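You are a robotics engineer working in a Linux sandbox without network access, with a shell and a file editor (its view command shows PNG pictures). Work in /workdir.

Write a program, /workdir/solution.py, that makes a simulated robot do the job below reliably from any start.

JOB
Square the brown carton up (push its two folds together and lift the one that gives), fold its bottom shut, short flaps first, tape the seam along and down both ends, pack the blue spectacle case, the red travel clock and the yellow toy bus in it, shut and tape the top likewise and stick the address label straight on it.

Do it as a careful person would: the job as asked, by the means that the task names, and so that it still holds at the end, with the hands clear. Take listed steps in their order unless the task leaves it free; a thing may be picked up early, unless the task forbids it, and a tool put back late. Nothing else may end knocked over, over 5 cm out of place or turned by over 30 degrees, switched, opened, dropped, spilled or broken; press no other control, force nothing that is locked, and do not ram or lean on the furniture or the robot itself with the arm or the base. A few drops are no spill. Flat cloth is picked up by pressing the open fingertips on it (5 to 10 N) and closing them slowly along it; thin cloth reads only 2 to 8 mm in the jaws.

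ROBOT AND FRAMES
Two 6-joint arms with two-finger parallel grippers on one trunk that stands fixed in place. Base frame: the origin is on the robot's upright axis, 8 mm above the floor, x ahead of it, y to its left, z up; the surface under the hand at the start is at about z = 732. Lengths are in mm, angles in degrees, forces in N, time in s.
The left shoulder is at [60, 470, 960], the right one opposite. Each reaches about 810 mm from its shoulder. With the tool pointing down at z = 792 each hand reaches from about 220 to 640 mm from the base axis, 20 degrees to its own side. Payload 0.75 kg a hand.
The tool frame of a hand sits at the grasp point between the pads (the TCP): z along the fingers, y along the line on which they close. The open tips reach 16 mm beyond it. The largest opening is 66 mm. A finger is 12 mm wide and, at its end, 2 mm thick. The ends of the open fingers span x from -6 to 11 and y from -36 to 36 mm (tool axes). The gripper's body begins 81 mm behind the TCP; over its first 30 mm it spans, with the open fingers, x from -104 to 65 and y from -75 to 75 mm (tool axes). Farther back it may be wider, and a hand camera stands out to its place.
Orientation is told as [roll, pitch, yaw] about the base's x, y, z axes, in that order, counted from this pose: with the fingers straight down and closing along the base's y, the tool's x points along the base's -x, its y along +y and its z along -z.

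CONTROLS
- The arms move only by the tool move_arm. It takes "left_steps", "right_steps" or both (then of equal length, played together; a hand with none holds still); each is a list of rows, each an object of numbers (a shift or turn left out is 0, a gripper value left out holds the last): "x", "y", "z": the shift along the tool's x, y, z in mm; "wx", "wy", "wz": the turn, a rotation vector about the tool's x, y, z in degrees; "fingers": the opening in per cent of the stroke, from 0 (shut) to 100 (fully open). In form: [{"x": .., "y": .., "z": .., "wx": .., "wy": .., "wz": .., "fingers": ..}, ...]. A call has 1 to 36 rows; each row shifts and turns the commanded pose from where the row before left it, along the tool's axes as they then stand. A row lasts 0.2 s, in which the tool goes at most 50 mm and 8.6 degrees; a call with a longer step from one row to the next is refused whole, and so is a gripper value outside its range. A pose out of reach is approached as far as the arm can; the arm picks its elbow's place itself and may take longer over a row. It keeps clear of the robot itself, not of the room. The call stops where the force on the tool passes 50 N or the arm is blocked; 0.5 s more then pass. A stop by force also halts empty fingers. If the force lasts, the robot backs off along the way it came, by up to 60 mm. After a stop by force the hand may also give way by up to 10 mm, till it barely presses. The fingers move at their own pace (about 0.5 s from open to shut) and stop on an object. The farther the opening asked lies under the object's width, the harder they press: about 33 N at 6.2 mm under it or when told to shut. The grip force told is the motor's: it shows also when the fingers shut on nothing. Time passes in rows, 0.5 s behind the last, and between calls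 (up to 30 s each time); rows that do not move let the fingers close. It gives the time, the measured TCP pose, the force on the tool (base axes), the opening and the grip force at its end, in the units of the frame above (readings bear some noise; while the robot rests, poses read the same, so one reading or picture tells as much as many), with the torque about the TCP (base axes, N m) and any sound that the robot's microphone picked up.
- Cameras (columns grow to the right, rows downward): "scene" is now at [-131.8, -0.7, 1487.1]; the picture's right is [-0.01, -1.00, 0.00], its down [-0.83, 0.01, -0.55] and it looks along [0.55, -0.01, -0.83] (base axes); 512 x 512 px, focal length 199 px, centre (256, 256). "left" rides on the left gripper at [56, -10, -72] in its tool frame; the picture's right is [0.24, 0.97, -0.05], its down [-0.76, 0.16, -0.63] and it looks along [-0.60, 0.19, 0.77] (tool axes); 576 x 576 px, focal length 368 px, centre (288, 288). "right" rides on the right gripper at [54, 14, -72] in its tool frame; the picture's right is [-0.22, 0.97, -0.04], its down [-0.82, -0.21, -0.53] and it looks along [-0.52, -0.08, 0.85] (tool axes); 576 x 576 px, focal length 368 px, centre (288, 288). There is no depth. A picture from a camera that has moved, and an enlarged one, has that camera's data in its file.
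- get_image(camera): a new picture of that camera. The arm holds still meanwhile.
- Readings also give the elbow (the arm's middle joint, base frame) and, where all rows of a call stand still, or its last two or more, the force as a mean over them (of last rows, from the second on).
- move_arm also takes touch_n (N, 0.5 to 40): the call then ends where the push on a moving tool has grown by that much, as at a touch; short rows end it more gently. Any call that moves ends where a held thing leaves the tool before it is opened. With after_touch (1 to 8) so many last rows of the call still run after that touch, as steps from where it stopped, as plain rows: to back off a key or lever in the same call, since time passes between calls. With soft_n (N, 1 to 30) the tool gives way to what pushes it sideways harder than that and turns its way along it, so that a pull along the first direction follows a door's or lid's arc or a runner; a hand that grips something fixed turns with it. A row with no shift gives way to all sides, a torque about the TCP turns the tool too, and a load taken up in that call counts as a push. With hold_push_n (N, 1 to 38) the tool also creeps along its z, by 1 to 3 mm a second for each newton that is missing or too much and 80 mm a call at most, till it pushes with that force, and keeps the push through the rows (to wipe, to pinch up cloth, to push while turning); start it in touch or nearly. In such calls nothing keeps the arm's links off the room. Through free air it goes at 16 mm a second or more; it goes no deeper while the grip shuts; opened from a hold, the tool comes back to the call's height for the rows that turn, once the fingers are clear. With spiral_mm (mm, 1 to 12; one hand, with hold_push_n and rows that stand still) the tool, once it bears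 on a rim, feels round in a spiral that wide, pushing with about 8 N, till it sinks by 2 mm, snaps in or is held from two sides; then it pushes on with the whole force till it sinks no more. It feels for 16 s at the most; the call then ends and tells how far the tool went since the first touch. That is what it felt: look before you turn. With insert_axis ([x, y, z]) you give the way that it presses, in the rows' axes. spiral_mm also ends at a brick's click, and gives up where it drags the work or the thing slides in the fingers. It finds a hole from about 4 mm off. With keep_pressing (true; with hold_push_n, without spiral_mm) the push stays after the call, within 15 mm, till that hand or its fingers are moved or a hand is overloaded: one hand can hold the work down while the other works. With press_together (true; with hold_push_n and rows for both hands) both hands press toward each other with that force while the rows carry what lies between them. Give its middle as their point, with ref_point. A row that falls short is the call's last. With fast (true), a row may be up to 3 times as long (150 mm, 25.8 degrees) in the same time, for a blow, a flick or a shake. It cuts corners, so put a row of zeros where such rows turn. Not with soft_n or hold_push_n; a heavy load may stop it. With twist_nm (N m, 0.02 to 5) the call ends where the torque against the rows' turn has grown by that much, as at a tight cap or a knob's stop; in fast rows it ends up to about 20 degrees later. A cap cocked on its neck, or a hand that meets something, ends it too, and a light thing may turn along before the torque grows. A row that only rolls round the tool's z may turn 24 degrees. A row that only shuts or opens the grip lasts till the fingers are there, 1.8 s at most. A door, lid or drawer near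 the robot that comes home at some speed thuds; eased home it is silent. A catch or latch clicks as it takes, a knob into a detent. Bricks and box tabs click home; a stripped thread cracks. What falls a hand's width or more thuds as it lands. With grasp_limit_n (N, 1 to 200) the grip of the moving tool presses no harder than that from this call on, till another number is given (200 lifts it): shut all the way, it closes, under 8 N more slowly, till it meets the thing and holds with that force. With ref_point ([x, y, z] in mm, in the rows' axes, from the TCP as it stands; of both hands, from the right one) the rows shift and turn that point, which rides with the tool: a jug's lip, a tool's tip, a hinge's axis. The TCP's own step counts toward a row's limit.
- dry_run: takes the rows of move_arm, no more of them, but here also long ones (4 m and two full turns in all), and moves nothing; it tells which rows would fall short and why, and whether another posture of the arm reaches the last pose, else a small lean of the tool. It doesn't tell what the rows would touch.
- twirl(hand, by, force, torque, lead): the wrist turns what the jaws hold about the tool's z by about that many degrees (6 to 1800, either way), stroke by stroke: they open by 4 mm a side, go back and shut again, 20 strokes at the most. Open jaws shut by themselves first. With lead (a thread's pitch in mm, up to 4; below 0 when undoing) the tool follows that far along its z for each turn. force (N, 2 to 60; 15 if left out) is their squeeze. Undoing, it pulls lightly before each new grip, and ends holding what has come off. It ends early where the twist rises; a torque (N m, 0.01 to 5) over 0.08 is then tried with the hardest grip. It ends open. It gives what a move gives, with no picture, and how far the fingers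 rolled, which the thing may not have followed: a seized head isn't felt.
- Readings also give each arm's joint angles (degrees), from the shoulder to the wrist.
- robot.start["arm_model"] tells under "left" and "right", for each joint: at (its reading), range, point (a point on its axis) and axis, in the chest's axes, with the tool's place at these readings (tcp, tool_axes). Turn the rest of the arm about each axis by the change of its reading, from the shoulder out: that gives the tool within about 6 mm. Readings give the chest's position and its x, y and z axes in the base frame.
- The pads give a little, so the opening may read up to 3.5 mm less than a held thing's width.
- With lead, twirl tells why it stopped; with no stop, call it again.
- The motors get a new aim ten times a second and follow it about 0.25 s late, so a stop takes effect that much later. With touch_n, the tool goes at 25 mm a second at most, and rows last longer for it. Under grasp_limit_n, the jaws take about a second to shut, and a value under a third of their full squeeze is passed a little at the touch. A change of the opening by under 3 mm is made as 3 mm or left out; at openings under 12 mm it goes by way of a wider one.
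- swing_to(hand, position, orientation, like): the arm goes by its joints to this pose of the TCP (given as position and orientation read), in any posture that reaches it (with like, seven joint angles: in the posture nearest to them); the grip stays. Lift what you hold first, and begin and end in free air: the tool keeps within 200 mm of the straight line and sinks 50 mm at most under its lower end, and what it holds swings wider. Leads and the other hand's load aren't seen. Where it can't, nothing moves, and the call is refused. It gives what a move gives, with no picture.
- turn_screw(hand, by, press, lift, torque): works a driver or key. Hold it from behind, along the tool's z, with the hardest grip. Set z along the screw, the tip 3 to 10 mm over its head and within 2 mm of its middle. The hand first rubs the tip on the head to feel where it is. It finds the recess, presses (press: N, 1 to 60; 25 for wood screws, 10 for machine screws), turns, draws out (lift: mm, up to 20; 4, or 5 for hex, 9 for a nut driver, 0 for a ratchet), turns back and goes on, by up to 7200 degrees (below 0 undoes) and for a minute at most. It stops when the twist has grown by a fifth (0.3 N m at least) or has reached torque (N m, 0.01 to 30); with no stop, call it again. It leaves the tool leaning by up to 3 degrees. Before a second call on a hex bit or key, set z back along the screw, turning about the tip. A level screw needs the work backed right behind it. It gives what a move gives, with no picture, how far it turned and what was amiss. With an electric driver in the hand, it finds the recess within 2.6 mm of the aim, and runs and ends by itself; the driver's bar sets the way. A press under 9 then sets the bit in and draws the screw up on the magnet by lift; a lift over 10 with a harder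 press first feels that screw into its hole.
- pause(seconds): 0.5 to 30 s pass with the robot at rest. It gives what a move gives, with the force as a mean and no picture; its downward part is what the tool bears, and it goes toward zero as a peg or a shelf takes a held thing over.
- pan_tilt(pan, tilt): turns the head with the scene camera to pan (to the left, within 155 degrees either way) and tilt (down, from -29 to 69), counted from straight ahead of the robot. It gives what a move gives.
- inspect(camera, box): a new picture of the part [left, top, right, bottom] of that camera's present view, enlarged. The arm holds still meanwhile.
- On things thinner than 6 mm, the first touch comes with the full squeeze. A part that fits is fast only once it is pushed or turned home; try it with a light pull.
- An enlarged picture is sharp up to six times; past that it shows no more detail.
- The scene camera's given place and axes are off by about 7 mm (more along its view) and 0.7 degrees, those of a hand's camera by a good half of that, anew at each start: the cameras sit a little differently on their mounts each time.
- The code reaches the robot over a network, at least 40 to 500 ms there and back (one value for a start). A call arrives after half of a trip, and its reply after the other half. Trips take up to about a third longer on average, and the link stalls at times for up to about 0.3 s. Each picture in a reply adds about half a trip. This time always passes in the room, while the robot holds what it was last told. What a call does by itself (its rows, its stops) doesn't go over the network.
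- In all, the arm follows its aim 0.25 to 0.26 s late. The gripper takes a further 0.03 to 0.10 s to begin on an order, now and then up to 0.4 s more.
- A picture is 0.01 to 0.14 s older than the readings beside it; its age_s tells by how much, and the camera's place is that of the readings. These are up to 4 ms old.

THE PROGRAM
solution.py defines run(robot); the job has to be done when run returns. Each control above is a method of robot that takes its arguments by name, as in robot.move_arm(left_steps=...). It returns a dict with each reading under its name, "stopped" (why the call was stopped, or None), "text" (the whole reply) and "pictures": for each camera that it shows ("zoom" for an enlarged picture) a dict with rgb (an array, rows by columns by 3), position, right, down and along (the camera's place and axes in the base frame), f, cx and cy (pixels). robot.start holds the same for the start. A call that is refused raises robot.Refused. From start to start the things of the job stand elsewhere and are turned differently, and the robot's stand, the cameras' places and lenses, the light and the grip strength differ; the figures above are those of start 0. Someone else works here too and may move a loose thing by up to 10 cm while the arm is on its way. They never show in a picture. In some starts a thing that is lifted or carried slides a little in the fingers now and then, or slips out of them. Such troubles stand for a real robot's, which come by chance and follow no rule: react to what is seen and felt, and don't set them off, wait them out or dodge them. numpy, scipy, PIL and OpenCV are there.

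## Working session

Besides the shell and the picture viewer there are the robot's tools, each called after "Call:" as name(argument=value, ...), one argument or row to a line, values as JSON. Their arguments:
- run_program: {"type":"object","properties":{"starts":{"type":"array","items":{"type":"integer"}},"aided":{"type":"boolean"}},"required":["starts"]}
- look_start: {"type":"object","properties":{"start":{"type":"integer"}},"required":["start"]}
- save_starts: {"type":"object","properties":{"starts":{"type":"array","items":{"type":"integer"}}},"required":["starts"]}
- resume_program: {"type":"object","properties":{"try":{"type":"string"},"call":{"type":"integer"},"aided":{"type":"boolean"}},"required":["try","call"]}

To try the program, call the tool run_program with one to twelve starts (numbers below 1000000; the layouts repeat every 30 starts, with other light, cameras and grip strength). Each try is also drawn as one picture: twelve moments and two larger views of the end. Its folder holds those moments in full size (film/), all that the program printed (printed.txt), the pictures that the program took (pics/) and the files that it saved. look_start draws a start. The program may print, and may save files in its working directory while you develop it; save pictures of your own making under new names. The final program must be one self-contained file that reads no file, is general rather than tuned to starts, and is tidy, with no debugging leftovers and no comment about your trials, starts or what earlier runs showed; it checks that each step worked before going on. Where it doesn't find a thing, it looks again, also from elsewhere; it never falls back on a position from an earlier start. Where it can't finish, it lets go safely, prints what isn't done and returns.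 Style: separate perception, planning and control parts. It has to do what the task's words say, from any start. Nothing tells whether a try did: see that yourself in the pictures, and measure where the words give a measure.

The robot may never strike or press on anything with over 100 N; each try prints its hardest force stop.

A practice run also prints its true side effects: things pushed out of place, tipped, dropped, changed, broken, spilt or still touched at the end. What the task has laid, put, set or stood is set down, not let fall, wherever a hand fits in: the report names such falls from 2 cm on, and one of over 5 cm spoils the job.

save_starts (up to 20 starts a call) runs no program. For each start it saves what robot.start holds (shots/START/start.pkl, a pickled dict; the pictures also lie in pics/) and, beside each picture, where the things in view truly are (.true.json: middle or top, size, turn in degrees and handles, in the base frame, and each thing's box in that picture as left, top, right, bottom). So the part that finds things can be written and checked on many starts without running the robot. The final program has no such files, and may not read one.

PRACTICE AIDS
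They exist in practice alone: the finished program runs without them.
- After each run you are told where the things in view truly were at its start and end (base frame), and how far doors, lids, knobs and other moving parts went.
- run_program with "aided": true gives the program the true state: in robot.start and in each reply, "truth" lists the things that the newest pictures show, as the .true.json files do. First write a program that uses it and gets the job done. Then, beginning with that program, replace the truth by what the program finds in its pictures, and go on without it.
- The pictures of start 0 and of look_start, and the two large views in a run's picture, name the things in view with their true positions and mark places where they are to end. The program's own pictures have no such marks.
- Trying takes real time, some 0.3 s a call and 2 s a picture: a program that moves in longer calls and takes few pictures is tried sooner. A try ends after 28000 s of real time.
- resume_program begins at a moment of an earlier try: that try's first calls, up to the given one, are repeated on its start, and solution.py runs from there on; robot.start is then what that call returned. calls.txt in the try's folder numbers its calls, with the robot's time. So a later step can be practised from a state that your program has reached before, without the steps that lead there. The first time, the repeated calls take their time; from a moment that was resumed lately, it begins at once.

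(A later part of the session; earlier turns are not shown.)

View /workdir/tmp/m.png

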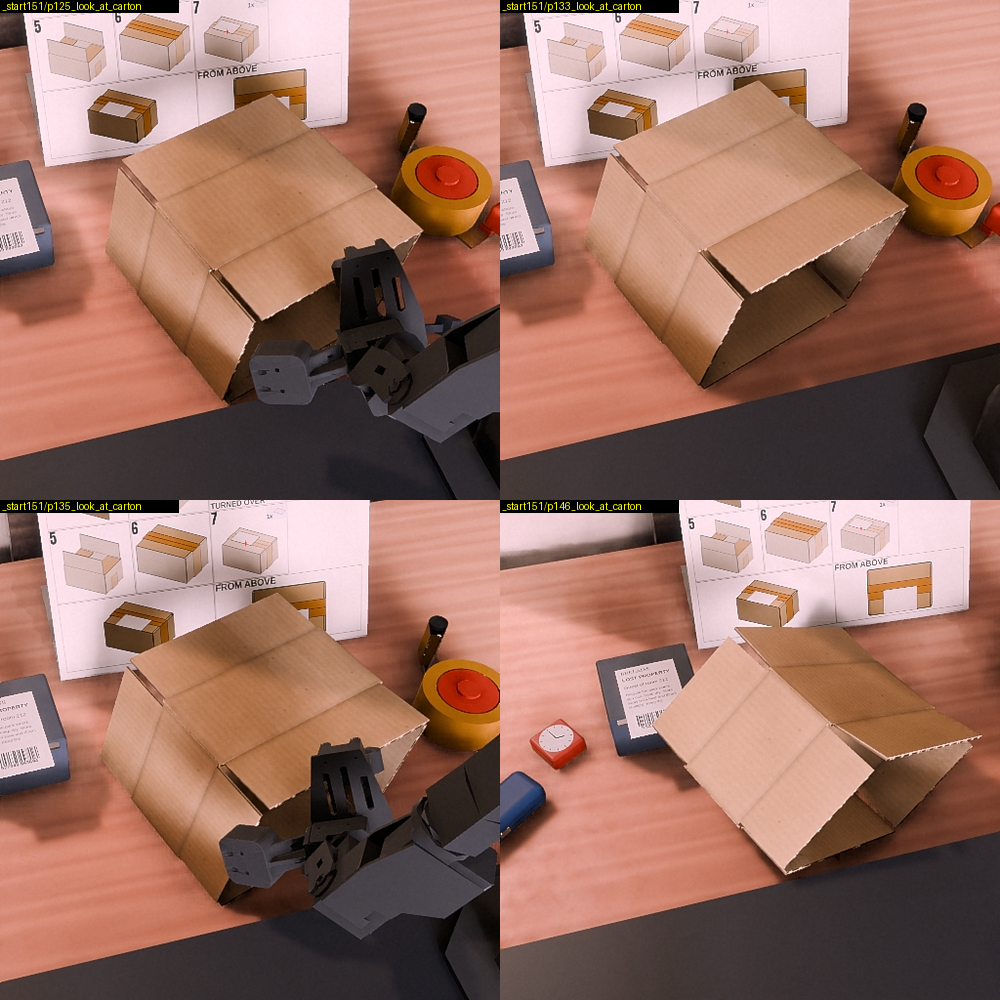

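```bash
cd /workdir; cat > tmp/e.py <<'E'
import sys; sys.path.insert(0,'/workdir/dev')
from sub import *
sub('i_','def plan_bending_place(','''def hanging(carton):
    """The box of the standing carton as it swings under its back flap, when it is lifted by that."""
    hinge, box = carton.hinge(BACK), carton.box
    return box._replace(pose=hinge @ Pose(np.zeros(3), rot_x(19)) @ hinge.inverse() @ box.pose)


def plan_bending_place(''')
sub('q_','''            yield from closing_slacks(scene, site._replace(corner=90.0), boxes)
''','''            yield Blocks(boxes).gaps(hanging(site).pose.at(site.base.local(site.outline())) + 25 * UP).min() / 8
            yield from closing_slacks(scene, site._replace(corner=90.0), boxes)
''')
sub('q_','Load.held_by(down, [site.box], CARTON_WEIGHT)','Load.held_by(down, [site.box, hanging(site)], CARTON_WEIGHT)')
sub('n_','arm.width < 1.15 * width + 2:','arm.width < max(1.15 * width + 2, 10):')
E
python3 tmp/e.py; sed -n '/^class Load/,/^class Goal/p' src/b_robot.py; cd dev; cat > ../tmp/t5.py <<'E'
import sys; sys.path.insert(0,'/workdir/dev')
from lib import *
c=Carton.standing(upright(0,0,0,0),0); print(np.round(hanging(c).corners()))
E
python3 ../tmp/t5.py; (OMP_NUM_THREADS=1 SAY=site python3 sim.py : all > ../tmp/sim.txt 2>&1 &) ; cd ..; cat src/o_gun.py src/l_plan_gun.py
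```

```text
class Load(namedtuple('Load', 'boxes weight centre contact')):
    """What a hand carries, in tool axes, and the point with which it pushes on things."""

    @classmethod
    def held_by(cls, tool, boxes, weight, contact=None):
        boxes = [box._replace(pose=tool.inverse() @ box.pose) for box in boxes]
        return cls(boxes, weight, boxes[0].corners().mean(0), TIP if contact is None else tool.local(contact))

    def placed(self, tool):
        return [box._replace(pose=tool @ box.pose) for box in self.boxes]


NO_LOAD = Load([], 0.0, TIP, TIP)
NO_PUSH = np.zeros(3)


class Goal(namedtuple('Goal', 'pose width push', defaults=(None, None, NO_PUSH))):
[[-109. -121.   56.]
 [-108.  -43.  284.]
 [-109.   18.    8.]
 [-108.   96.  236.]
 [ 108. -121.   56.]
 [ 109.  -43.  284.]
 [ 108.   18.    8.]
 [ 109.   96.  236.]]
# ======================================================================================
# The job
# ======================================================================================

class GunHandling(Worker):
    """Taking the tape gun in the right hand, and putting it back."""

    gun_home, gun_is_out = None, False      # where the gun belongs, and whether it has been taken from there
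    gun_taken = gun_seat = None             # the tool's pose in the gun's frame: as taken, and as last seen or felt

    def gun_is_home(self):
        gun, home = self.scene.things[GUN], self.gun_home
        return home and norm(gun.middle - home.middle) < 28 and gun.pose.gap(home.pose)[1] < 16

    def take_gun(self, grasp, lift=50.0):
        gun = self.scene.things[GUN]
        self.straddle('right', GUN, gun_way(gun, grasp)[0], min(gun.kind.handle_width + 28, WIDEST))
        self.grasp('right', GUN, gun_load(grasp) if lift else NO_LOAD, gun.kind.handle_width)
        if not (self.gun_is_out or self.gun_is_home()):
            self.gun_home = gun
        self.gun_is_out, self.gun_taken, self.gun_seat = True, grasp, grasp
        self.shift({'right': lift * UP}, step=20)
        self.check_hold('right')

    def leave_gun(self, gun):
        self.release('right', min(self.arms['right'].width + 32, WIDEST))
        self.scene.things[GUN] = gun
        self.rig.move(step=15, right=gun_way(gun, self.gun_taken)[1:])

    def lay_gun(self, goal):
        tool = gun_way(goal, self.gun_taken)[0]
        self.travel('right', tool.shifted(50 * UP))
        self.set_down('right', tool, 11)
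        self.leave_gun(goal)

    def slide_gun(self):
        """Slide the gun to where it can be picked up."""
        gun = self.scene.things[GUN]
        if tow := plan_gun_tow(self.scene, gun):
            grasp, moved = tow.option
            self.take_gun(grasp, lift=0)
            self.rig.move(step=10, right=gun_way(moved, grasp)[0])
            self.leave_gun(moved)
        elif pull := plan_gun_pull(self.scene, gun):
            moved, way = pull.option
            self.drag({'right': way})
            self.scene.things[GUN] = moved
        else:
            raise Trouble('the tape gun is out of reach')

    def move_gun(self, plan):
        """Lay the gun elsewhere by a plan, or slide it if there is none."""
        if not plan:
            return self.slide_gun()
        grasp, goal = plan.option
        self.take_gun(grasp)
        self.lay_gun(goal)

    def find_gun(self):
        """Find the gun. If it has fallen on another side than its plate, turn it back by one side."""
        self.park('left')
        scene, gun = self.scene, self.find(GUN)
        if gun.kind is GUN:
            return gun
        way = plan_toppling(scene, gun).option
        if way:
            self.travel('right', way[0], 0)
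            self.rig.move(step=8, touch_n=15, right=way)
            scene.things[GUN] = toppled(gun)
        else:
            kind, grasps = GUN_TIPPED if gun.kind is GUN_ON_FACE else gun.kind, carrying_grasps(scene, gun)
            self.move_gun(plan_gun_rest(scene, grasps, kind, lambda moved: plan_toppling(scene, moved).slack)
                          or plan_gun_rest(scene, grasps, gun.kind))
        raise Mishap('the tape gun had to be turned over')

    @persistent
    def lay_gun_aside(self, spot):
        """Have the gun lie well away from a spot, till it is needed."""
        def slack(gun):
            return Blocks(gun.boxes()).gaps(spot[None]).min() / 50 - 2.8

        gun = self.find_gun()
        if not self.gun_is_out or slack(gun) < -0.4:
            self.move_gun(plan_gun_rest(self.scene, carrying_grasps(self.scene, gun), GUN, slack))
            self.find_gun()

    def see_gun_seat(self):
        arm = self.arms['right']
        gun = self.scene.look_at_gun(arm.pose @ gun_grasp().inverse())
        if gun:
            self.gun_seat = gun.inverse() @ arm.pose
            arm.load = gun_load(self.gun_seat)
        return gun

    @persistent
    def wield_gun(self):
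        """Hold the gun upright beside the carton and see how it sits in the jaws."""
        scene, was_held = self.scene, 'right' in self.held
        if not was_held:
            gun = self.find_gun()
            plan = plan_gun_grasp(scene, gun)
            if not plan:
                grasps = carrying_grasps(scene, gun)
                self.move_gun(plan_gun_rest(scene, grasps, GUN, lambda moved: gun_slack(scene, moved, gun_grasp()))
                              or plan_gun_rest(scene, grasps))
                raise Mishap('the tape gun had to be laid ready')
            self.take_gun(plan.option)
            self.pass_halt()
        self.travel('right', BESIDE_RIGHT_END.goal(scene.carton, self.gun_seat).pose)
        seen = self.from_elsewhere(self.see_gun_seat)
        slid = self.gun_seat.gap(self.gun_taken)[0] > (12 if was_held else 22)
        if not seen or slid:
            self.put_gun_down()
            raise Mishap('the tape gun has slid in the jaws')

    def pass_halt(self):
        halt = plan_gun_halt(self.scene, self.gun_seat)
        if halt:
            self.travel('right', halt.option)

    def put_gun_down(self):
        if 'right' in self.held:
            grasps = [self.gun_taken]
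            plan = plan_gun_move(self.scene, grasps, self.gun_home) or plan_gun_rest(self.scene, grasps)
            if not plan:
                raise Trouble('there is no place for the tape gun')
            self.pass_halt()
            self.lay_gun(plan.option[1])

    @persistent
    def put_gun_back(self):
        self.put_gun_down()
        scene, gun = self.scene, self.find_gun()
        if not self.gun_is_home():
            grasps, homing = (carrying_grasps(scene, each) for each in (gun, self.gun_home))
            self.move_gun(plan_gun_move(scene, grasps, self.gun_home)
                          or plan_gun_rest(scene, grasps, GUN, lambda moved: plan_gun_move(scene, homing, moved).slack)
                          or plan_gun_rest(scene, grasps))
            raise Mishap('the tape gun was not at its place')
        self.gun_is_out = False


# ======================================================================================
# Planning: picking the tape gun up and laying it down
# ======================================================================================

def gun_way(gun, grasp):
    """The right hand's poses at a resting gun: on the handle, off it, and above it."""
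    tool = gun.pose @ gun.kind.rest @ grasp
    off = tool @ upright(0, 0, -55 * (gun.kind is GUN_TIPPED), 0)
    return [tool, off, off.shifted(70 * UP)]


def gun_slack(scene, gun, grasp):
    """How well the right hand can pick the gun up where it rests, or lay it down there."""
    room = Room('right', scene.boxes(but=[GUN]) + [scene.carton.box, scene.top()], 54)
    return 1.5 * room.slack(gun_way(gun, grasp)[::2])


def plan_gun_grasp(scene, gun):
    """A grasp with which the gun can be picked up and led along the seam; a little askew where the wrist needs it."""
    def slacks(grasp):
        yield gun_slack(scene, gun, grasp)
        yield 2 * taping_slack(scene.carton, scene.boxes(but=[GUN]), grasp)

    return best_of((Pose(GUN_GRIP, rot_z(turn) @ rot_x(cant) @ gun_grasp(lean).R)
                    for lean, turn, cant in around(GUN_LEANS, either_way(12, 4), either_way(8, 8))), least(slacks))


def handle_grasps(scene, gun, backs, leans):
    """All grasps that the right hand can take on the resting gun, so far back on its handle; the best first."""
    grasps, roll, rest = [], Blocks(gun.boxes()[:2]), gun.kind.rest
    for lean, back, spin, turn in around(leans, backs, (180, 0), either_way(8, 8)):
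        grasp = rest.inverse() @ Pose(rest.at(GUN_GRIP - back * EX), rot_z(turn) @ tool_axes(0, lean, spin))
        if roll.gaps(gun_way(gun, grasp)[0].at(hand_points(54))).min() > 2 and gun_slack(scene, gun, grasp) > 0:
            grasps.append(grasp)
    return sorted(grasps, key=lambda grasp: gun_slack(scene, gun, grasp) < 0.5)


def carrying_grasps(scene, gun):
    """Those with which it can be picked up."""
    return handle_grasps(scene, gun, (30,) if gun.kind is GUN_ON_FACE else (0, 30), (20, 10, 30, 0, -20, 45, -40))


def plan_gun_move(scene, grasps, goal):
    """The one of some grasps with which the gun can be laid down as a goal has it, and that goal."""
    return best_of(((grasp, goal) for grasp in grasps), lambda move: gun_slack(scene, goal, move[0]))


def plan_gun_rest(scene, grasps, kind=GUN, further=lambda gun: 1.0):
    """The same for a free place in the open, where the gun rests on some side and has slack for what is to follow."""
    blocks = Blocks(scene.boxes(but=[GUN]) + [scene.carton.box])
    points = Thing(kind, upright(0, 0, 0, 0), np.ones(3), 0).outline()

    def slacks(gun):
        yield scene.edge_distance(gun.pose.at(points)).min() / 30
        yield blocks.gaps(gun.pose.at(points)).min() / 25 - 0.6
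        yield plan_gun_move(scene, grasps, gun).slack
        yield further(gun)

    places = (upright(400 + x, y - 560, scene.table, 40 + yaw) @ upright(-GUN_GRIP[0], 0, 0, 0)
              for x, y, yaw in around(either_way(120, 40), either_way(150, 50), either_way(180, 20)))
    rest = best_of((Thing(kind, place, np.ones(3), 0) for place in places), least(slacks))
    return rest and plan_gun_move(scene, grasps, rest.option)


def toppled(gun):
    """Where a gun that stands on edge comes to lie when it is pushed over onto its plate."""
    rest, half_width = gun.kind.rest, 42 if gun.kind is GUN_ON_ROLLER else 82
    return Thing(GUN, gun.pose @ upright(0, -half_width * np.sign(rest.R[1, 2]), 0, 0), np.ones(3), 0)


def plan_toppling(scene, gun):
    """The right hand's poses for that push. It is high on the roll and rises with it, or the gun would slide."""
    if gun.kind is GUN_ON_FACE or least(functools.partial(resting_slacks, scene, gap=10))(toppled(gun)) <= 0:
        return Choice(None, 0.0)
    hub = (gun.pose @ gun.kind.rest @ upright(*HUB, 0)).shifted(28 * UP)
    push = unit(toppled(gun).pose.p - gun.pose.p) + 0.55 * UP
    return plan_drag('right', hub.shifted(-28 * push), hub.shifted(65 * push), scene.boxes(but=[GUN]) + [scene.carton.box])


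def plan_gun_tow(scene, gun):
    """A grasp on the handle's end of a gun that cannot be picked up, and where it is to be slid by that."""
    def slacks(moved):
        yield plan_gun_move(scene, grasps, moved).slack
        yield len(carrying_grasps(scene, moved)) / 12

    grasps = handle_grasps(scene, gun, (60, 85), (45, 60, 30, 10, -20))
    plan = plan_shift(scene, gun, slacks)
    return plan and plan_gun_move(scene, grasps, plan.option)


def plan_gun_pull(scene, gun):
    """Where it is to be slid by its roll, if the handle is out of reach."""
    return plan_pull(scene, gun, 'right', lambda moved: len(carrying_grasps(scene, moved)) / 6)
```

```bash
cd /workdir; pkill -f sim.py; sed -i 's/Pose(np.zeros(3), rot_x(19)) @ hinge.inverse()/Pose(np.zeros(3), rot_x(-19)) @ hinge.inverse()/' src/i_plan_steps.py; cd dev; python3 ../tmp/t5.py | head -4;  (OMP_NUM_THREADS=1 SAY=site python3 sim.py : all > ../tmp/sim.txt 2>&1 &) ; cd ..; bash dev/s.sh 136_start167 shut_bottom | grep -E "^gun|PRINT|found|!!|sunk|^tape" | cut -c1-110 | sed 's/np.float64//; s/PRINT Once more,since/>/' | head -100
```

```text
[[-108.  -10.  -37.]
 [-109.  -88.  190.]
 [-108.  129.   10.]
 [-109.   51.  238.]
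found tape gun ([417,-482,780],42,(1.15))
#161 !! move_arm stopped in row 3 (right hand): the held thing left the tool; the commanded pose is now the me
> the right hand has missed or lost what it was to hold.
found tape gun ([417,-482,780],41,(1.14))
#173 !! move_arm stopped in row 11 (right hand): the held thing left the tool; the commanded pose is now the m
> the right hand has missed or lost what it was to hold.
found tape gun ([522,-458,780],114,(1.15))
found tape gun ([522,-458,780],114,(1.2))
found tape gun ([522,-458,780],114,(1.1))
gun [2.6,0.6,7.6,-0.6,13.2,-3.3] 0.8
sunk 11.8 [10,-6,-2]
gun [5.4,1.4,6,0.8,13.5,0.8] 0.95
#197 !! move_arm  ['heard: rip']
sunk 7.3 [6,-4,-1]
sunk 8.3 [13,-8,-3]
#199 !! move_arm  ['heard: rip']
sunk 3.3 [16,-10,-4]
#200 !! move_arm  ['heard: snap,rip']
sunk 0 [16,-10,-2]
sunk 0.3 [16,-10,-2]
gun [7.2,0.8,8.4,0,11.2,-4.6] 0.91
#203 !! move_arm  ['heard: snap,rip,snap,rip,rip,rip']
sunk -4 [0,0,-4]
#207 !! move_arm  ['heard: rip,rip,rip']
sunk 1.8 [1,-1,-2]
#208 !! move_arm  ['heard: rip,rip,rip']
sunk 3.6 [1,-1,2]
#209 !! move_arm  ['heard: rip,rip']
sunk 10.7 [-9,5,-5]
#210 !! move_arm  ['heard: rip']
sunk 12.3 [-19,12,-14]
sunk 6.5 [-24,14,-20]
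gun [5,0.8,3.6,1.8,-5,-13.7] 0.49
#213 !! move_arm  ['heard: rip']
sunk 21.9 [-41,26,-37]
> the roller has left its way.
#220 !! move_arm  ['heard: snap']
gun [2.6,0,4,-2,7.5,5.1] 0.63
sunk 1.7 [2,-1,0]
gun [-8,1,-8.4,-3,26,6] 0.56
sunk 5 [6,-2,-1]
sunk 6.1 [12,-4,-3]
sunk 5.4 [17,-6,-4]
gun [-14,0.4,0,-0.8,21,-1.5] 0.52
sunk 2.5 [20,-7,-5]
#234 !! move_arm  ['heard: rip,rip']
sunk -7.5 [20,-7,-10]
sunk -1.8 [20,-7,-11]
gun [-13,0,-6,-0.8,28.5,5] 0.66
#237 !! move_arm  ['heard: snap']
sunk 14.2 [0,0,14]
sunk 13.2 [0,0,27]
sunk 14 [0,0,41]
sunk 12.1 [-9,3,52]
gun [22,0.4,10,-1.5,-1.5,-6.5] 0.8
#246 !! move_arm  ['heard: rip']
sunk 0.2 [0,0,0]
#247 !! move_arm  ['heard: rip,rip,rip']
sunk 7.1 [0,0,7]
#248 !! move_arm  ['heard: rip,rip,rip,rip,rip']
sunk 3.2 [0,0,10]
#250 !! move_arm  ['heard: rip,rip,snap']
sunk 17.4 [-21,7,-3]
sunk 17.4 [-37,13,-18]
sunk 17 [-51,18,-33]
> the roller has left its way.
found tape gun ([444,-465,780],37,(1.17))
> the tape gun was not at its place.
found tape gun ([419,-481,780],39,(1.15))
found tape gun ([419,-482,780],39,(1.14))
gun [1,0.4,6.6,-1,15,2.8] 0.59
gun [-0.4,0.8,7,-0.8,15,2.5] 0.58
gun [1,0,6,-1.2,15,-2] 0.56
gun [1.4,0,-1,1.6,11.7,2.4] 0.56
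#308 !! move_arm stopped in row 5 (right hand): the arm was blocked; the commanded pose is now the measured on
> the tape gun has slid in the jaws.
found tape gun ([410,-478,780],51,(1.16))
gun [1.4,0,6,-0.8,14.2,2] 0.58
gun [1.4,0,6.4,-1.5,15,0] 0.56
gun [-5,1,7,-0.8,14.2,4] 0.57
gun [8.8,0.3,5.6,0,14.6,-3] 0.58
#342 !! move_arm stopped in row 5 (right hand): the arm was blocked; the commanded pose is now the measured on
> the tape gun has slid in the jaws.
found tape gun ([410,-477,780],51,(1.16))
gun [0.8,0.1,6.2,-1.6,15.6,2.8] 0.58
gun [-2,-1,6,-0.3,15,6] 0.56
gun [0,0,5.4,-0.3,15.3,3] 0.59
gun [-7,0,-1,-0.4,12,9.8] 0.57
#376 !! move_arm stopped in row 4 (right hand): the arm was blocked; the commanded pose is now the measured on
> the tape gun has slid in the jaws.
found tape gun ([409,-475,780],50,(1.15))
gun [-1,0.6,7.4,-0.9,15,2] 0.56
gun [-1,0.3,7.4,-1.5,15,2] 0.56
gun [-2,0,6.4,0,14.2,6] 0.55
gun [2,0.1,7,-1.8,15,2.8] 0.57
#410 !! move_arm stopped in row 4 (right hand): the arm was blocked; the commanded pose is now the measured on
> the tape gun has slid in the jaws.
found tape gun ([410,-475,780],52,(1.15))
gun [-2,0,6.4,-0.8,15,7] 0.58
gun [-1.6,0.8,6.4,-0.4,15.3,6.7] 0.58
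```

```bash
cd /workdir; ls; cat tmp/sim.txt | grep -E "TROUBLE|HIT|Error|Traceback" | head -20; tail -5 tmp/sim.txt; wc -l src/*.py
```

```text
build.py
dev
pics
runs
shots
solution.py
src
start0
tmp
0 10s sim996 [395, -90, -44] site [380, -110, -44] site [319, -17, -44] site [395, -90, -44]  
   164 src/a_geom.py
   180 src/b_robot.py
   178 src/c_picture.py
   179 src/d_match.py
   181 src/e_things.py
   146 src/f_carton.py
   225 src/g_scene.py
   139 src/h_plan.py
   331 src/i_plan_steps.py
   389 src/j_plan_flaps.py
   128 src/k_plan_pack.py
    95 src/l_plan_gun.py
   173 src/m_control.py
   302 src/n_hands.py
   142 src/o_gun.py
   156 src/p_job.py
   238 src/q_job.py
   215 src/r_job.py
    44 src/y_main.py
   104 src/z_dev.py
  3709 total
```

```bash
cd /workdir; cat src/r_job.py
```

```text
class Taping(Folding):
    """Taping the seam with the gun in the right hand, while the left holds the carton."""

    half_taped = False

    def hold_down(self, planner):
        """Press on the long flaps with the left hand till they lie flat."""
        above, down = planner(self.scene.carton, self.scene.boxes()).needed
        self.travel('left', above.pose, above.width)
        for more in (0, 6, 12):
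            self.rig.move(step=8, rest=1, left=down._replace(push=down.push - more * UP))
            if abs(self.arms['left'].shortfall[2]) < 6:
                return
        raise Mishap('the long flaps do not lie flat')

    def twist_off(self):
        """Turn the left fingertips to and fro as they leave the board, which may cling to them."""
        pose = self.arms['left'].aim
        self.rig.move(step=10, left=[tip_pose(pose.at(TIP) + height * UP, pose.R @ rot_z(roll))
                                     for height, roll in ((3, 0), (7, 35), (11, -35), (30, 0))])

    def press_roller(self, tracks, effort):
        """Roll along some tracks; correct the gun's seat by where the carton is felt, and tell by how much."""
        arm, carton = self.arms['right'], self.scene.carton
        rolled = self.rig.move(step=6, turn=3, right=[track.goal(carton, self.gun_seat, effort) for track in tracks])
        self.check_hold('right')
        gun, inward = arm.pose @ self.gun_seat.inverse(), tracks[-1].inward(carton)
        sunk, felt = tracks[-1].sunk(carton, gun), tracks[-1].felt(carton, gun)
        log('sunk', round(sunk, 1), f0(felt.at(ROLLER) - arm.pose.at(arm.load.contact)))
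        aside = norm(np.cross(arm.shortfall, inward))
        if not rolled or aside > 18 or norm(felt.at(ROLLER) - arm.pose.at(arm.load.contact)) > 55:
            raise Mishap('the roller has left its way')
        self.gun_seat = felt.inverse() @ arm.pose
        return sunk

    def roll_along(self, stretches):
        """Go over a stretch again, and harder, if the roller has hardly borne.

        If no tape is heard to come off, the roller is first looked at and set on anew."""
        for stretch in stretches:
            self.rig.heard.clear()
            sunk, again = self.press_roller(stretch, 1.0), stretch[-2:]
            if 'rip' not in self.rig.heard:
                self.see_gun_seat()
                sunk = self.press_roller([track._replace(off=8) for track in again[::-1]] + again, 1.1)
            for allowed in (4, 14 if stretch[-1].normal else 4):
                if sunk > allowed:
                    sunk = self.press_roller(again, 1.1)

    def cut_tape(self):
        for track in CUTS:
            if 'snap' not in self.rig.heard[-1:]:
                self.rig.move(step=8, turn=2, right=track.goal(self.scene.carton, self.gun_seat, 0.7))

    @persistent
    def draw_tape(self):
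        scene = self.scene
        if self.half_taped:
            self.park('left')
            shapes = [scene.carton._replace(flaps=vec(angle, 90, angle, 90)) for angle in (FOLDED, 90)]
            self.find_carton(scene.carton, ['left'], shear=0, shapes=shapes)
        if not self.has_room(taping_slacks, but=[GUN]):
            if self.gun_is_out:
                self.put_gun_back()
            self.settle(taping_slacks)
        carton = scene.carton
        self.wield_gun()
        if taping_slack(carton, scene.boxes(), self.gun_seat) <= 0:
            scene.gun_droops = True
            self.put_gun_down()
            raise Mishap('the tape gun droops too far')
        self.travel('left', *plan_seam_hold(carton, scene.boxes()).needed[0][:2])
        self.check_unmoved(self.find_carton(carton, ['left'], shear=0).base, carton.base)
        scene.carton, self.half_taped = carton, True
        self.hold_down(plan_seam_hold)
        self.rig.move(step=12, right=[track.goal(carton, self.gun_seat) for track in ONTO_RIGHT_END])
        self.roll_along(UP_AND_OVER)
        scene.carton = carton = carton._replace(flaps=np.full(4, 90.0))
        self.shift({'left': 30 * UP}, step=10)
        self.hold_down(plan_side_hold)
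        self.roll_along(ON_AND_DOWN)
        self.cut_tape()
        self.rig.move(step=16, right=[track.goal(carton, self.gun_seat) for track in BACK_OVER])
        self.twist_off()
        self.half_taped = False

    def check_tape(self):
        plan = plan_end_view(self.look_over(self.scene.carton), self.scene.boxes())
        if not self.scene.seam_is_taped():
            raise Mishap('the tape has gaps')
        if plan:
            self.travel('right', plan.option, WIDEST)
            if not shows_tape(self.rig.hand_view('right'), self.scene.carton, RIGHT_END):
                raise Mishap('the tape does not reach down the right end')

    @persistent
    def tape_seam(self):
        self.draw_tape()
        self.put_gun_back()
        self.check_tape()


class Packing(Taping):
    """Putting the items in."""

    @persistent
    def pack_item(self, kind):
        scene = self.scene
        self.park(*SIDES)
        if scene.is_packed(kind):
            scene.taken.add(kind)
            return
        self.settle(filling_slacks)
        plan = plan_packing(scene, self.find(kind))
        if not plan:
            self.put_aside(kind)
            raise Mishap(f'the {kind.name} had to be laid ready')
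        thing, lean = plan.option
        grasp = packing_grasp(thing, lean)
        self.pick_up(thing, grasp)
        for _ in range(3):
            planned = scene.carton
            if packing_slack(planned, scene.fixtures(), thing, lean) <= 0:
                self.put_down(thing, thing.pose, grasp)
                raise Mishap('the carton has been moved out of reach')
            high, entering, low, tool = packing_way(planned, thing, lean)
            self.travel('left', high)
            if self.find_carton(planned, shear=0).base.gap(planned.base)[0] < 10 and not self.stood_back:
                break
        self.rig.move(step=12, left=[entering, low])
        self.check_hold('left')
        self.set_down('left', tool, 16)
        self.release('left', min(self.arms['left'].width + 9, WIDEST))
        self.rig.move(step=10, left=[tool.shifted(35 * packed_pose(planned, thing, lean).R[:, 2]), entering, high])
        scene.suppose_under(kind, tool.p)
        self.look_over(planned)
        if not scene.is_packed(kind) and scene.look_for(kind):
            raise Mishap(f'the {kind.name} is not in the carton')
        scene.taken.add(kind)

    def pack(self):
        for kind in ITEMS:
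            self.pack_item(kind)


class Labelling(Packing):
    """Sticking the label on: the left hand lays it down, the right one presses it."""

    @persistent
    def take_label(self):
        self.look_over(self.scene.carton)
        self.find(LABEL)
        grip = plan_label(self.scene, self.settle(labelling_slacks), self.scene.boxes()).needed
        near, before, *onto, peeled, lifted = grip.taking(self.scene)
        self.travel('left', near, 30)
        if self.scene.is_gone(LABEL):
            raise Mishap('the label is not where it was')
        self.rig.move(step=6, left=[before, *onto])
        self.rig.grip(left=0)
        self.rig.move(step=6, left=[peeled, lifted])
        return grip

    def bring_label(self, grip):
        """Carry the label to above its place on the carton; gives that place."""
        for _ in range(3):
            carton, boxes = self.scene.carton, self.scene.boxes()
            if min(laying_slack(carton, boxes, grip), plan_smoothing(carton, boxes).slack) <= 0:
                raise Trouble('the carton has been moved out of reach')
            self.arms['left'].load = HELD_LABEL
            self.travel('left', grip.laying(carton.rim @ LABEL_PLACE)[0])
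            self.arms['left'].load = NO_LOAD
            if self.find_carton(carton, ['right'], shear=0).base.gap(carton.base)[0] < 10:
                break
        return self.scene.carton.rim @ LABEL_PLACE

    @persistent
    def lay_label(self):
        """Lay the label on the carton, anew if it lies askew; gives the poses by which the hand lets go of it."""
        grip = self.take_label()
        aim = place = self.bring_label(grip)
        for tries_left in (2, 1, 0):
            self.rig.move(step=5, left=grip.laying(aim))
            seen = self.from_elsewhere(lambda: self.scene.look_at_label(place))
            if seen and (abs(seen.yaw - place.yaw) < 3 or not tries_left):
                return grip.leaving(aim)
            self.rig.move(step=5, left=grip.laying(aim)[::-1])
            if not seen:
                raise Mishap('the label has not come along')
            aim = place @ seen.inverse() @ aim

    def dab(self, spots, width, stay=False):
        """Press both right fingertips on the label at some spots along it."""
        carton = self.scene.carton
        axes = plan_smoothing(carton, self.scene.boxes()).needed
        goals = [Goal(tip_pose((carton.rim @ LABEL_PLACE).at((x, 0, height)), axes), width, -force * UP)
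                 for x in spots for height, force in ((9, 0), (0, 0), (0, 10), (0, 10), (0, 10), (0, 0), (9, 0))]
        if norm(self.arms['right'].tip - goals[0].pose.p) > 60:
            self.travel('right', goals[0].pose.shifted(40 * UP), width)
        self.rig.move(step=8, right=goals[:-2] if stay else goals)

    def stick_label(self):
        leaving = self.lay_label()
        self.dab((40, 14, -8), 44, stay=True)
        self.rig.grip(left=9)
        self.rig.move(step=4, left=leaving)
        self.shift({'right': 9 * UP}, step=8)
        self.dab(steps(48, 16), 54)
        self.dab(-steps(48, 16), 18)
        self.withdraw('right', 60)
        place = self.look_over(self.scene.carton).rim @ LABEL_PLACE
        seen = self.from_elsewhere(lambda: self.scene.look_at_label(place))
        if not seen or abs(seen.yaw - place.yaw) > 5:
            raise Trouble('the label does not lie straight on the carton')
```

```bash
cd /workdir; cat tmp/sim.txt | cut -c1-220; ps aux | grep sim.py | head
```

```text
0 10s sim996 [395, -90, -44] site [380, -110, -44] site [319, -17, -44] site [395, -90, -44]  
1 19s sim1137 [350, -150, -44] site [320, -170, -44] bus bus site [320, -170, -44] site [296, -51, -49] site [335, -130, -49] site [350, -150, -44]  
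2 14s sim1075 [410, -130, -44] site [395, -110, -39] bus site [395, -110, -39] site [471, -163, 136] site [395, -90, -44] site [410, -130, -44]  
3 19s sim1116 [365, -170, -44] site [365, -130, -49] site [319, -17, -44] site [380, -110, -44] site [365, -170, -44]  
4 20s sim1123 [395, -90, -44] site [380, -110, -44] site [319, -17, -44] site [395, -90, -44]  
5 18s sim1091 [350, -150, -39] site [365, -130, -44] bus bus site [365, -130, -44] site [319, -17, -44] site [380, -110, -44] site [350, -150, -39]  
6 10s sim982 [425, -90, -44] site [425, -130, -39] site [486, -163, 136] site [425, -90, -44]  
7 9s sim992 [395, -90, -44] site [410, -130, -44] site [471, -163, 136] site [395, -90, -44]  
8 11s sim999 [425, -90, -44] site [410, -130, -44] clock site [410, -130, -44] site [486, -163, 136] site [425, -90, -44]  
9 50s sim1177 [335, -230, -44] site [350, -90, -34] bus clock case bus clock site [320, -170, -34] case clock site [320, -170, -34] clock site [350, -90, -34] site [296, -31, -49] site [350, -130, -49] site [335, -230, -
10 10s sim1049 [395, -90, -44] site [380, -110, -44] bus bus site [380, -110, -44] site [319, -17, -44] site [395, -90, -44]  
11 21s sim1133 [350, -110, -49] site [365, -70, -29] case case site [365, -70, -29] site [326, -51, -49] site [350, -110, -49]  
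12 9s sim1014 [395, -90, -44] site [365, -90, -44] site [319, -17, -44] site [395, -90, -44]  
13 9s sim1064 [395, -90, -44] site [395, -130, -44] bus bus site [395, -130, -44] site [334, -17, -44] site [395, -90, -44]  
14 8s sim1023 [395, -90, -44] site [380, -110, -44] site [471, -163, 136] site [395, -90, -44]  
15 35s sim1211 [320, -150, -44] site [350, -90, -39] bus bus site [350, -90, -39] site [289, 3, -44] site [335, -110, -49] site [320, -150, -44]  
16 16s sim1157 [395, -90, -44] site [395, -130, -44] clock site [395, -130, -44] site [471, -163, 136] site [395, -90, -44]  
17 12s sim1106 [395, -130, -44] site [395, -130, -49] site [319, -17, -44] site [395, -90, -44] site [395, -130, -44]  
18 24s sim1214 [415, -230, -44] site [335, -150, -49] site [289, -57, -44] site [350, -130, -49] site [415, -230, -44]  
19 12s sim1074 [395, -90, -44] site [380, -110, -44] site [319, -17, -44] site [395, -90, -44]  
20 14s sim1068 [425, -90, -44] site [425, -130, -39] case site [425, -130, -39] site [486, -163, 136] site [425, -90, -44]  
21 15s sim1166 [350, -130, -49] site [320, -170, -49] site [289, -57, -44] site [350, -130, -49]  
22 11s sim1119 [395, -90, -44] site [365, -90, -44] site [319, -17, -44] site [395, -90, -44]  HIT left plate pack>pack_item>put_aside>pull_nearer>drag>advance
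23 13s sim1173 [395, -90, -44] site [365, -110, -44] site [319, -17, -44] site [395, -90, -44]  
24 25s sim1193 [425, -90, -44] site [410, -130, -49] case bus bus site [410, -130, -49] bus bus site [410, -130, -49] site [486, -163, 136] site [425, -90, -44]  
25 10s sim1033 [395, -90, -44] site [380, -130, -49] site [319, -17, -44] site [395, -90, -44]  
26 18s sim1137 [365, -110, -39] site [350, -150, -39] site [311, -31, -49] site [365, -110, -39] case site [365, -110, -39]  
27 8s sim1042 [395, -90, -44] site [365, -110, -44] site [319, -17, -44] site [395, -90, -44]  
28 9s sim1034 [395, -90, -44] site [395, -110, -39] site [471, -163, 136] site [395, -90, -44]  
29 12s sim1096 [395, -90, -44] site [380, -110, -44] clock site [380, -110, -44] site [319, -17, -44] site [395, -90, -44]  
agent      909  0.0  0.0   4320  2648 ?        S    05:56   0:00 grep sim.py
```

```bash
cd /workdir; cat src/o_gun.py src/l_plan_gun.py; grep -n "def look_at_gun" -A40 src/g_scene.py
```

```text
# ======================================================================================
# The job
# ======================================================================================

class GunHandling(Worker):
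    """Taking the tape gun in the right hand, and putting it back."""

    gun_home, gun_is_out = None, False      # where the gun belongs, and whether it has been taken from there
    gun_taken = gun_seat = None             # the tool's pose in the gun's frame: as taken, and as last seen or felt

    def gun_is_home(self):
        gun, home = self.scene.things[GUN], self.gun_home
        return home and norm(gun.middle - home.middle) < 28 and gun.pose.gap(home.pose)[1] < 16

    def take_gun(self, grasp, lift=50.0):
        gun = self.scene.things[GUN]
        self.straddle('right', GUN, gun_way(gun, grasp)[0], min(gun.kind.handle_width + 28, WIDEST))
        self.grasp('right', GUN, gun_load(grasp) if lift else NO_LOAD, gun.kind.handle_width)
        if not (self.gun_is_out or self.gun_is_home()):
            self.gun_home = gun
        self.gun_is_out, self.gun_taken, self.gun_seat = True, grasp, grasp
        self.shift({'right': lift * UP}, step=20)
        self.check_hold('right')

    def leave_gun(self, gun):
        self.release('right', min(self.arms['right'].width + 32, WIDEST))
        self.scene.things[GUN] = gun
        self.rig.move(step=15, right=gun_way(gun, self.gun_taken)[1:])

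    def lay_gun(self, goal):
        tool = gun_way(goal, self.gun_taken)[0]
        self.travel('right', tool.shifted(50 * UP))
        self.set_down('right', tool, 11)
        self.leave_gun(goal)

    def slide_gun(self):
        """Slide the gun to where it can be picked up."""
        gun = self.scene.things[GUN]
        if tow := plan_gun_tow(self.scene, gun):
            grasp, moved = tow.option
            self.take_gun(grasp, lift=0)
            self.rig.move(step=10, right=gun_way(moved, grasp)[0])
            self.leave_gun(moved)
        elif pull := plan_gun_pull(self.scene, gun):
            moved, way = pull.option
            self.drag({'right': way})
            self.scene.things[GUN] = moved
        else:
            raise Trouble('the tape gun is out of reach')

    def move_gun(self, plan):
        """Lay the gun elsewhere by a plan, or slide it if there is none."""
        if not plan:
            return self.slide_gun()
        grasp, goal = plan.option
        self.take_gun(grasp)
        self.lay_gun(goal)

    def find_gun(self):
        """Find the gun. If it has fallen on another side than its plate, turn it back by one side."""
        self.park('left')
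        scene, gun = self.scene, self.find(GUN)
        if gun.kind is GUN:
            return gun
        way = plan_toppling(scene, gun).option
        if way:
            self.travel('right', way[0], 0)
            self.rig.move(step=8, touch_n=15, right=way)
            scene.things[GUN] = toppled(gun)
        else:
            kind, grasps = GUN_TIPPED if gun.kind is GUN_ON_FACE else gun.kind, carrying_grasps(scene, gun)
            self.move_gun(plan_gun_rest(scene, grasps, kind, lambda moved: plan_toppling(scene, moved).slack)
                          or plan_gun_rest(scene, grasps, gun.kind))
        raise Mishap('the tape gun had to be turned over')

    @persistent
    def lay_gun_aside(self, spot):
        """Have the gun lie well away from a spot, till it is needed."""
        def slack(gun):
            return Blocks(gun.boxes()).gaps(spot[None]).min() / 50 - 2.8

        gun = self.find_gun()
        if not self.gun_is_out or slack(gun) < -0.4:
            self.move_gun(plan_gun_rest(self.scene, carrying_grasps(self.scene, gun), GUN, slack))
            self.find_gun()

    def see_gun_seat(self):
        arm = self.arms['right']
        gun = self.scene.look_at_gun(arm.pose @ gun_grasp().inverse())
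        if gun:
            self.gun_seat = gun.inverse() @ arm.pose
            arm.load = gun_load(self.gun_seat)
        return gun

    @persistent
    def wield_gun(self):
        """Hold the gun upright beside the carton and see how it sits in the jaws."""
        scene, was_held = self.scene, 'right' in self.held
        if not was_held:
            gun = self.find_gun()
            plan = plan_gun_grasp(scene, gun)
            if not plan:
                grasps = carrying_grasps(scene, gun)
                self.move_gun(plan_gun_rest(scene, grasps, GUN, lambda moved: gun_slack(scene, moved, gun_grasp()))
                              or plan_gun_rest(scene, grasps))
                raise Mishap('the tape gun had to be laid ready')
            self.take_gun(plan.option)
            self.pass_halt()
        self.travel('right', BESIDE_RIGHT_END.goal(scene.carton, self.gun_seat).pose)
        seen = self.from_elsewhere(self.see_gun_seat)
        slid = self.gun_seat.gap(self.gun_taken)[0] > (12 if was_held else 22)
        if not seen or slid:
            self.put_gun_down()
            raise Mishap('the tape gun has slid in the jaws')

    def pass_halt(self):
        halt = plan_gun_halt(self.scene, self.gun_seat)
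        if halt:
            self.travel('right', halt.option)

    def put_gun_down(self):
        if 'right' in self.held:
            grasps = [self.gun_taken]
            plan = plan_gun_move(self.scene, grasps, self.gun_home) or plan_gun_rest(self.scene, grasps)
            if not plan:
                raise Trouble('there is no place for the tape gun')
            self.pass_halt()
            self.lay_gun(plan.option[1])

    @persistent
    def put_gun_back(self):
        self.put_gun_down()
        scene, gun = self.scene, self.find_gun()
        if not self.gun_is_home():
            grasps, homing = (carrying_grasps(scene, each) for each in (gun, self.gun_home))
            self.move_gun(plan_gun_move(scene, grasps, self.gun_home)
                          or plan_gun_rest(scene, grasps, GUN, lambda moved: plan_gun_move(scene, homing, moved).slack)
                          or plan_gun_rest(scene, grasps))
            raise Mishap('the tape gun was not at its place')
        self.gun_is_out = False


# ======================================================================================
# Planning: picking the tape gun up and laying it down
# ======================================================================================

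def gun_way(gun, grasp):
    """The right hand's poses at a resting gun: on the handle, off it, and above it."""
    tool = gun.pose @ gun.kind.rest @ grasp
    off = tool @ upright(0, 0, -55 * (gun.kind is GUN_TIPPED), 0)
    return [tool, off, off.shifted(70 * UP)]


def gun_slack(scene, gun, grasp):
    """How well the right hand can pick the gun up where it rests, or lay it down there."""
    room = Room('right', scene.boxes(but=[GUN]) + [scene.carton.box, scene.top()], 54)
    return 1.5 * room.slack(gun_way(gun, grasp)[::2])


def plan_gun_grasp(scene, gun):
    """A grasp with which the gun can be picked up and led along the seam; a little askew where the wrist needs it."""
    def slacks(grasp):
        yield gun_slack(scene, gun, grasp)
        yield 2 * taping_slack(scene.carton, scene.boxes(but=[GUN]), grasp)

    return best_of((Pose(GUN_GRIP, rot_z(turn) @ rot_x(cant) @ gun_grasp(lean).R)
                    for lean, turn, cant in around(GUN_LEANS, either_way(12, 4), either_way(8, 8))), least(slacks))


def handle_grasps(scene, gun, backs, leans):
    """All grasps that the right hand can take on the resting gun, so far back on its handle; the best first."""
    grasps, roll, rest = [], Blocks(gun.boxes()[:2]), gun.kind.rest
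    for lean, back, spin, turn in around(leans, backs, (180, 0), either_way(8, 8)):
        grasp = rest.inverse() @ Pose(rest.at(GUN_GRIP - back * EX), rot_z(turn) @ tool_axes(0, lean, spin))
        if roll.gaps(gun_way(gun, grasp)[0].at(hand_points(54))).min() > 2 and gun_slack(scene, gun, grasp) > 0:
            grasps.append(grasp)
    return sorted(grasps, key=lambda grasp: gun_slack(scene, gun, grasp) < 0.5)


def carrying_grasps(scene, gun):
    """Those with which it can be picked up."""
    return handle_grasps(scene, gun, (30,) if gun.kind is GUN_ON_FACE else (0, 30), (20, 10, 30, 0, -20, 45, -40))


def plan_gun_move(scene, grasps, goal):
    """The one of some grasps with which the gun can be laid down as a goal has it, and that goal."""
    return best_of(((grasp, goal) for grasp in grasps), lambda move: gun_slack(scene, goal, move[0]))


def plan_gun_rest(scene, grasps, kind=GUN, further=lambda gun: 1.0):
    """The same for a free place in the open, where the gun rests on some side and has slack for what is to follow."""
    blocks = Blocks(scene.boxes(but=[GUN]) + [scene.carton.box])
    points = Thing(kind, upright(0, 0, 0, 0), np.ones(3), 0).outline()

    def slacks(gun):
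        yield scene.edge_distance(gun.pose.at(points)).min() / 30
        yield blocks.gaps(gun.pose.at(points)).min() / 25 - 0.6
        yield plan_gun_move(scene, grasps, gun).slack
        yield further(gun)

    places = (upright(400 + x, y - 560, scene.table, 40 + yaw) @ upright(-GUN_GRIP[0], 0, 0, 0)
              for x, y, yaw in around(either_way(120, 40), either_way(150, 50), either_way(180, 20)))
    rest = best_of((Thing(kind, place, np.ones(3), 0) for place in places), least(slacks))
    return rest and plan_gun_move(scene, grasps, rest.option)


def toppled(gun):
    """Where a gun that stands on edge comes to lie when it is pushed over onto its plate."""
    rest, half_width = gun.kind.rest, 42 if gun.kind is GUN_ON_ROLLER else 82
    return Thing(GUN, gun.pose @ upright(0, -half_width * np.sign(rest.R[1, 2]), 0, 0), np.ones(3), 0)


def plan_toppling(scene, gun):
    """The right hand's poses for that push. It is high on the roll and rises with it, or the gun would slide."""
    if gun.kind is GUN_ON_FACE or least(functools.partial(resting_slacks, scene, gap=10))(toppled(gun)) <= 0:
        return Choice(None, 0.0)
    hub = (gun.pose @ gun.kind.rest @ upright(*HUB, 0)).shifted(28 * UP)
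    push = unit(toppled(gun).pose.p - gun.pose.p) + 0.55 * UP
    return plan_drag('right', hub.shifted(-28 * push), hub.shifted(65 * push), scene.boxes(but=[GUN]) + [scene.carton.box])


def plan_gun_tow(scene, gun):
    """A grasp on the handle's end of a gun that cannot be picked up, and where it is to be slid by that."""
    def slacks(moved):
        yield plan_gun_move(scene, grasps, moved).slack
        yield len(carrying_grasps(scene, moved)) / 12

    grasps = handle_grasps(scene, gun, (60, 85), (45, 60, 30, 10, -20))
    plan = plan_shift(scene, gun, slacks)
    return plan and plan_gun_move(scene, grasps, plan.option)


def plan_gun_pull(scene, gun):
    """Where it is to be slid by its roll, if the handle is out of reach."""
    return plan_pull(scene, gun, 'right', lambda moved: len(carrying_grasps(scene, moved)) / 6)


151:    def look_at_gun(self, guess):
152-        """The pose of the gun in the hand, where it can turn about the jaws and slide between them."""
153-        def build(v):
154-            turned = guess @ Pose(GUN_GRIP + v[:3], from_rotvec(v[3:])) @ upright(*-GUN_GRIP, 0)
155-            return Thing(GUN.face, turned, np.ones(3), 0)
156-
157-        def judge(v, level):
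158-            return finder.score(build(v), level) - ((v / (90, 20, 60, 20, 400, 60)) ** 2).sum()
159-
160-        middle = guess.at((200, 0, 30))
161-        finder = Finder(self.view(middle, 230), middle)
162-        starts = [(judge(v, 0), *v) for v in grid(steps(10, 10), [0], steps(6, 6), [0], steps(48, 3), steps(6, 6))]
163-        values, score = max((climb(judge, start, (4, 3, 4, 3, 3, 2)) for start in distinct(starts, 3, 8)),
164-                            key=lambda fit: fit[1])
165-        log('gun', f1(values), round(score, 2))
166-        return build(values).pose if score > 0.6 else None
167-
168-    def _paper(self, picture, near):
169-        """The mask of what shows of the leaflet, whose drawings of cartons are not to be taken for the real one."""
170-        scale, leaflet = picture.scale(near), picture.cover(self.things[LEAFLET].solids())
171-        return grown(grown(leaflet & (Colours(picture, near).pale > 0.7), 40 * scale), -46 * scale)
172-
173-    def _is_carton(self, edges, carton, guess):
174-        """A shut carton shows few edges. They will do if it is just where it is expected, or if its tape shows."""
175-        quality, length = edges.quality(carton.lines(edges.picture))
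176-        expected = np.all(np.less(carton.base.gap(guess.base), (12, 6)))
177-        possible = min(Blocks(self.fixtures()).gaps(carton.outline()).min(), self.edge_distance(carton.middle)) > -20
178-        known = carton.shut and (expected or np.median(tape_contrast(edges.picture, carton, *SEAM)) > 0.2)
179-        return possible and quality > (0.05 if known else 0.17) and length > 450
180-
181-    def look_at_carton(self, guess, shear=10, bend=0, shapes=()):
182-        """Find the carton near a guess, else farther from it; of several possible shapes, the one that fits best."""
183-        for reach, turn in ((119, 32), (252, 64)):
184-            picture = self.view(guess.middle, 160 + reach)
185-            edges = Edges(picture, guess.middle)
186-            edges.ignore(self._paper(picture, guess.middle))
187-            edges.ignore_grain()
188-            fits = sorted((match_carton(edges, shape, reach, turn, shear, 0) for shape in shapes),
189-                          key=lambda fit: -edges.total(fit.lines(picture).counted_once(picture), 1))
190-            for fit in fits[:2] or [guess]:
191-                carton = match_carton(edges, fit, reach, turn, shear, 0 if fit.shut else bend)
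```

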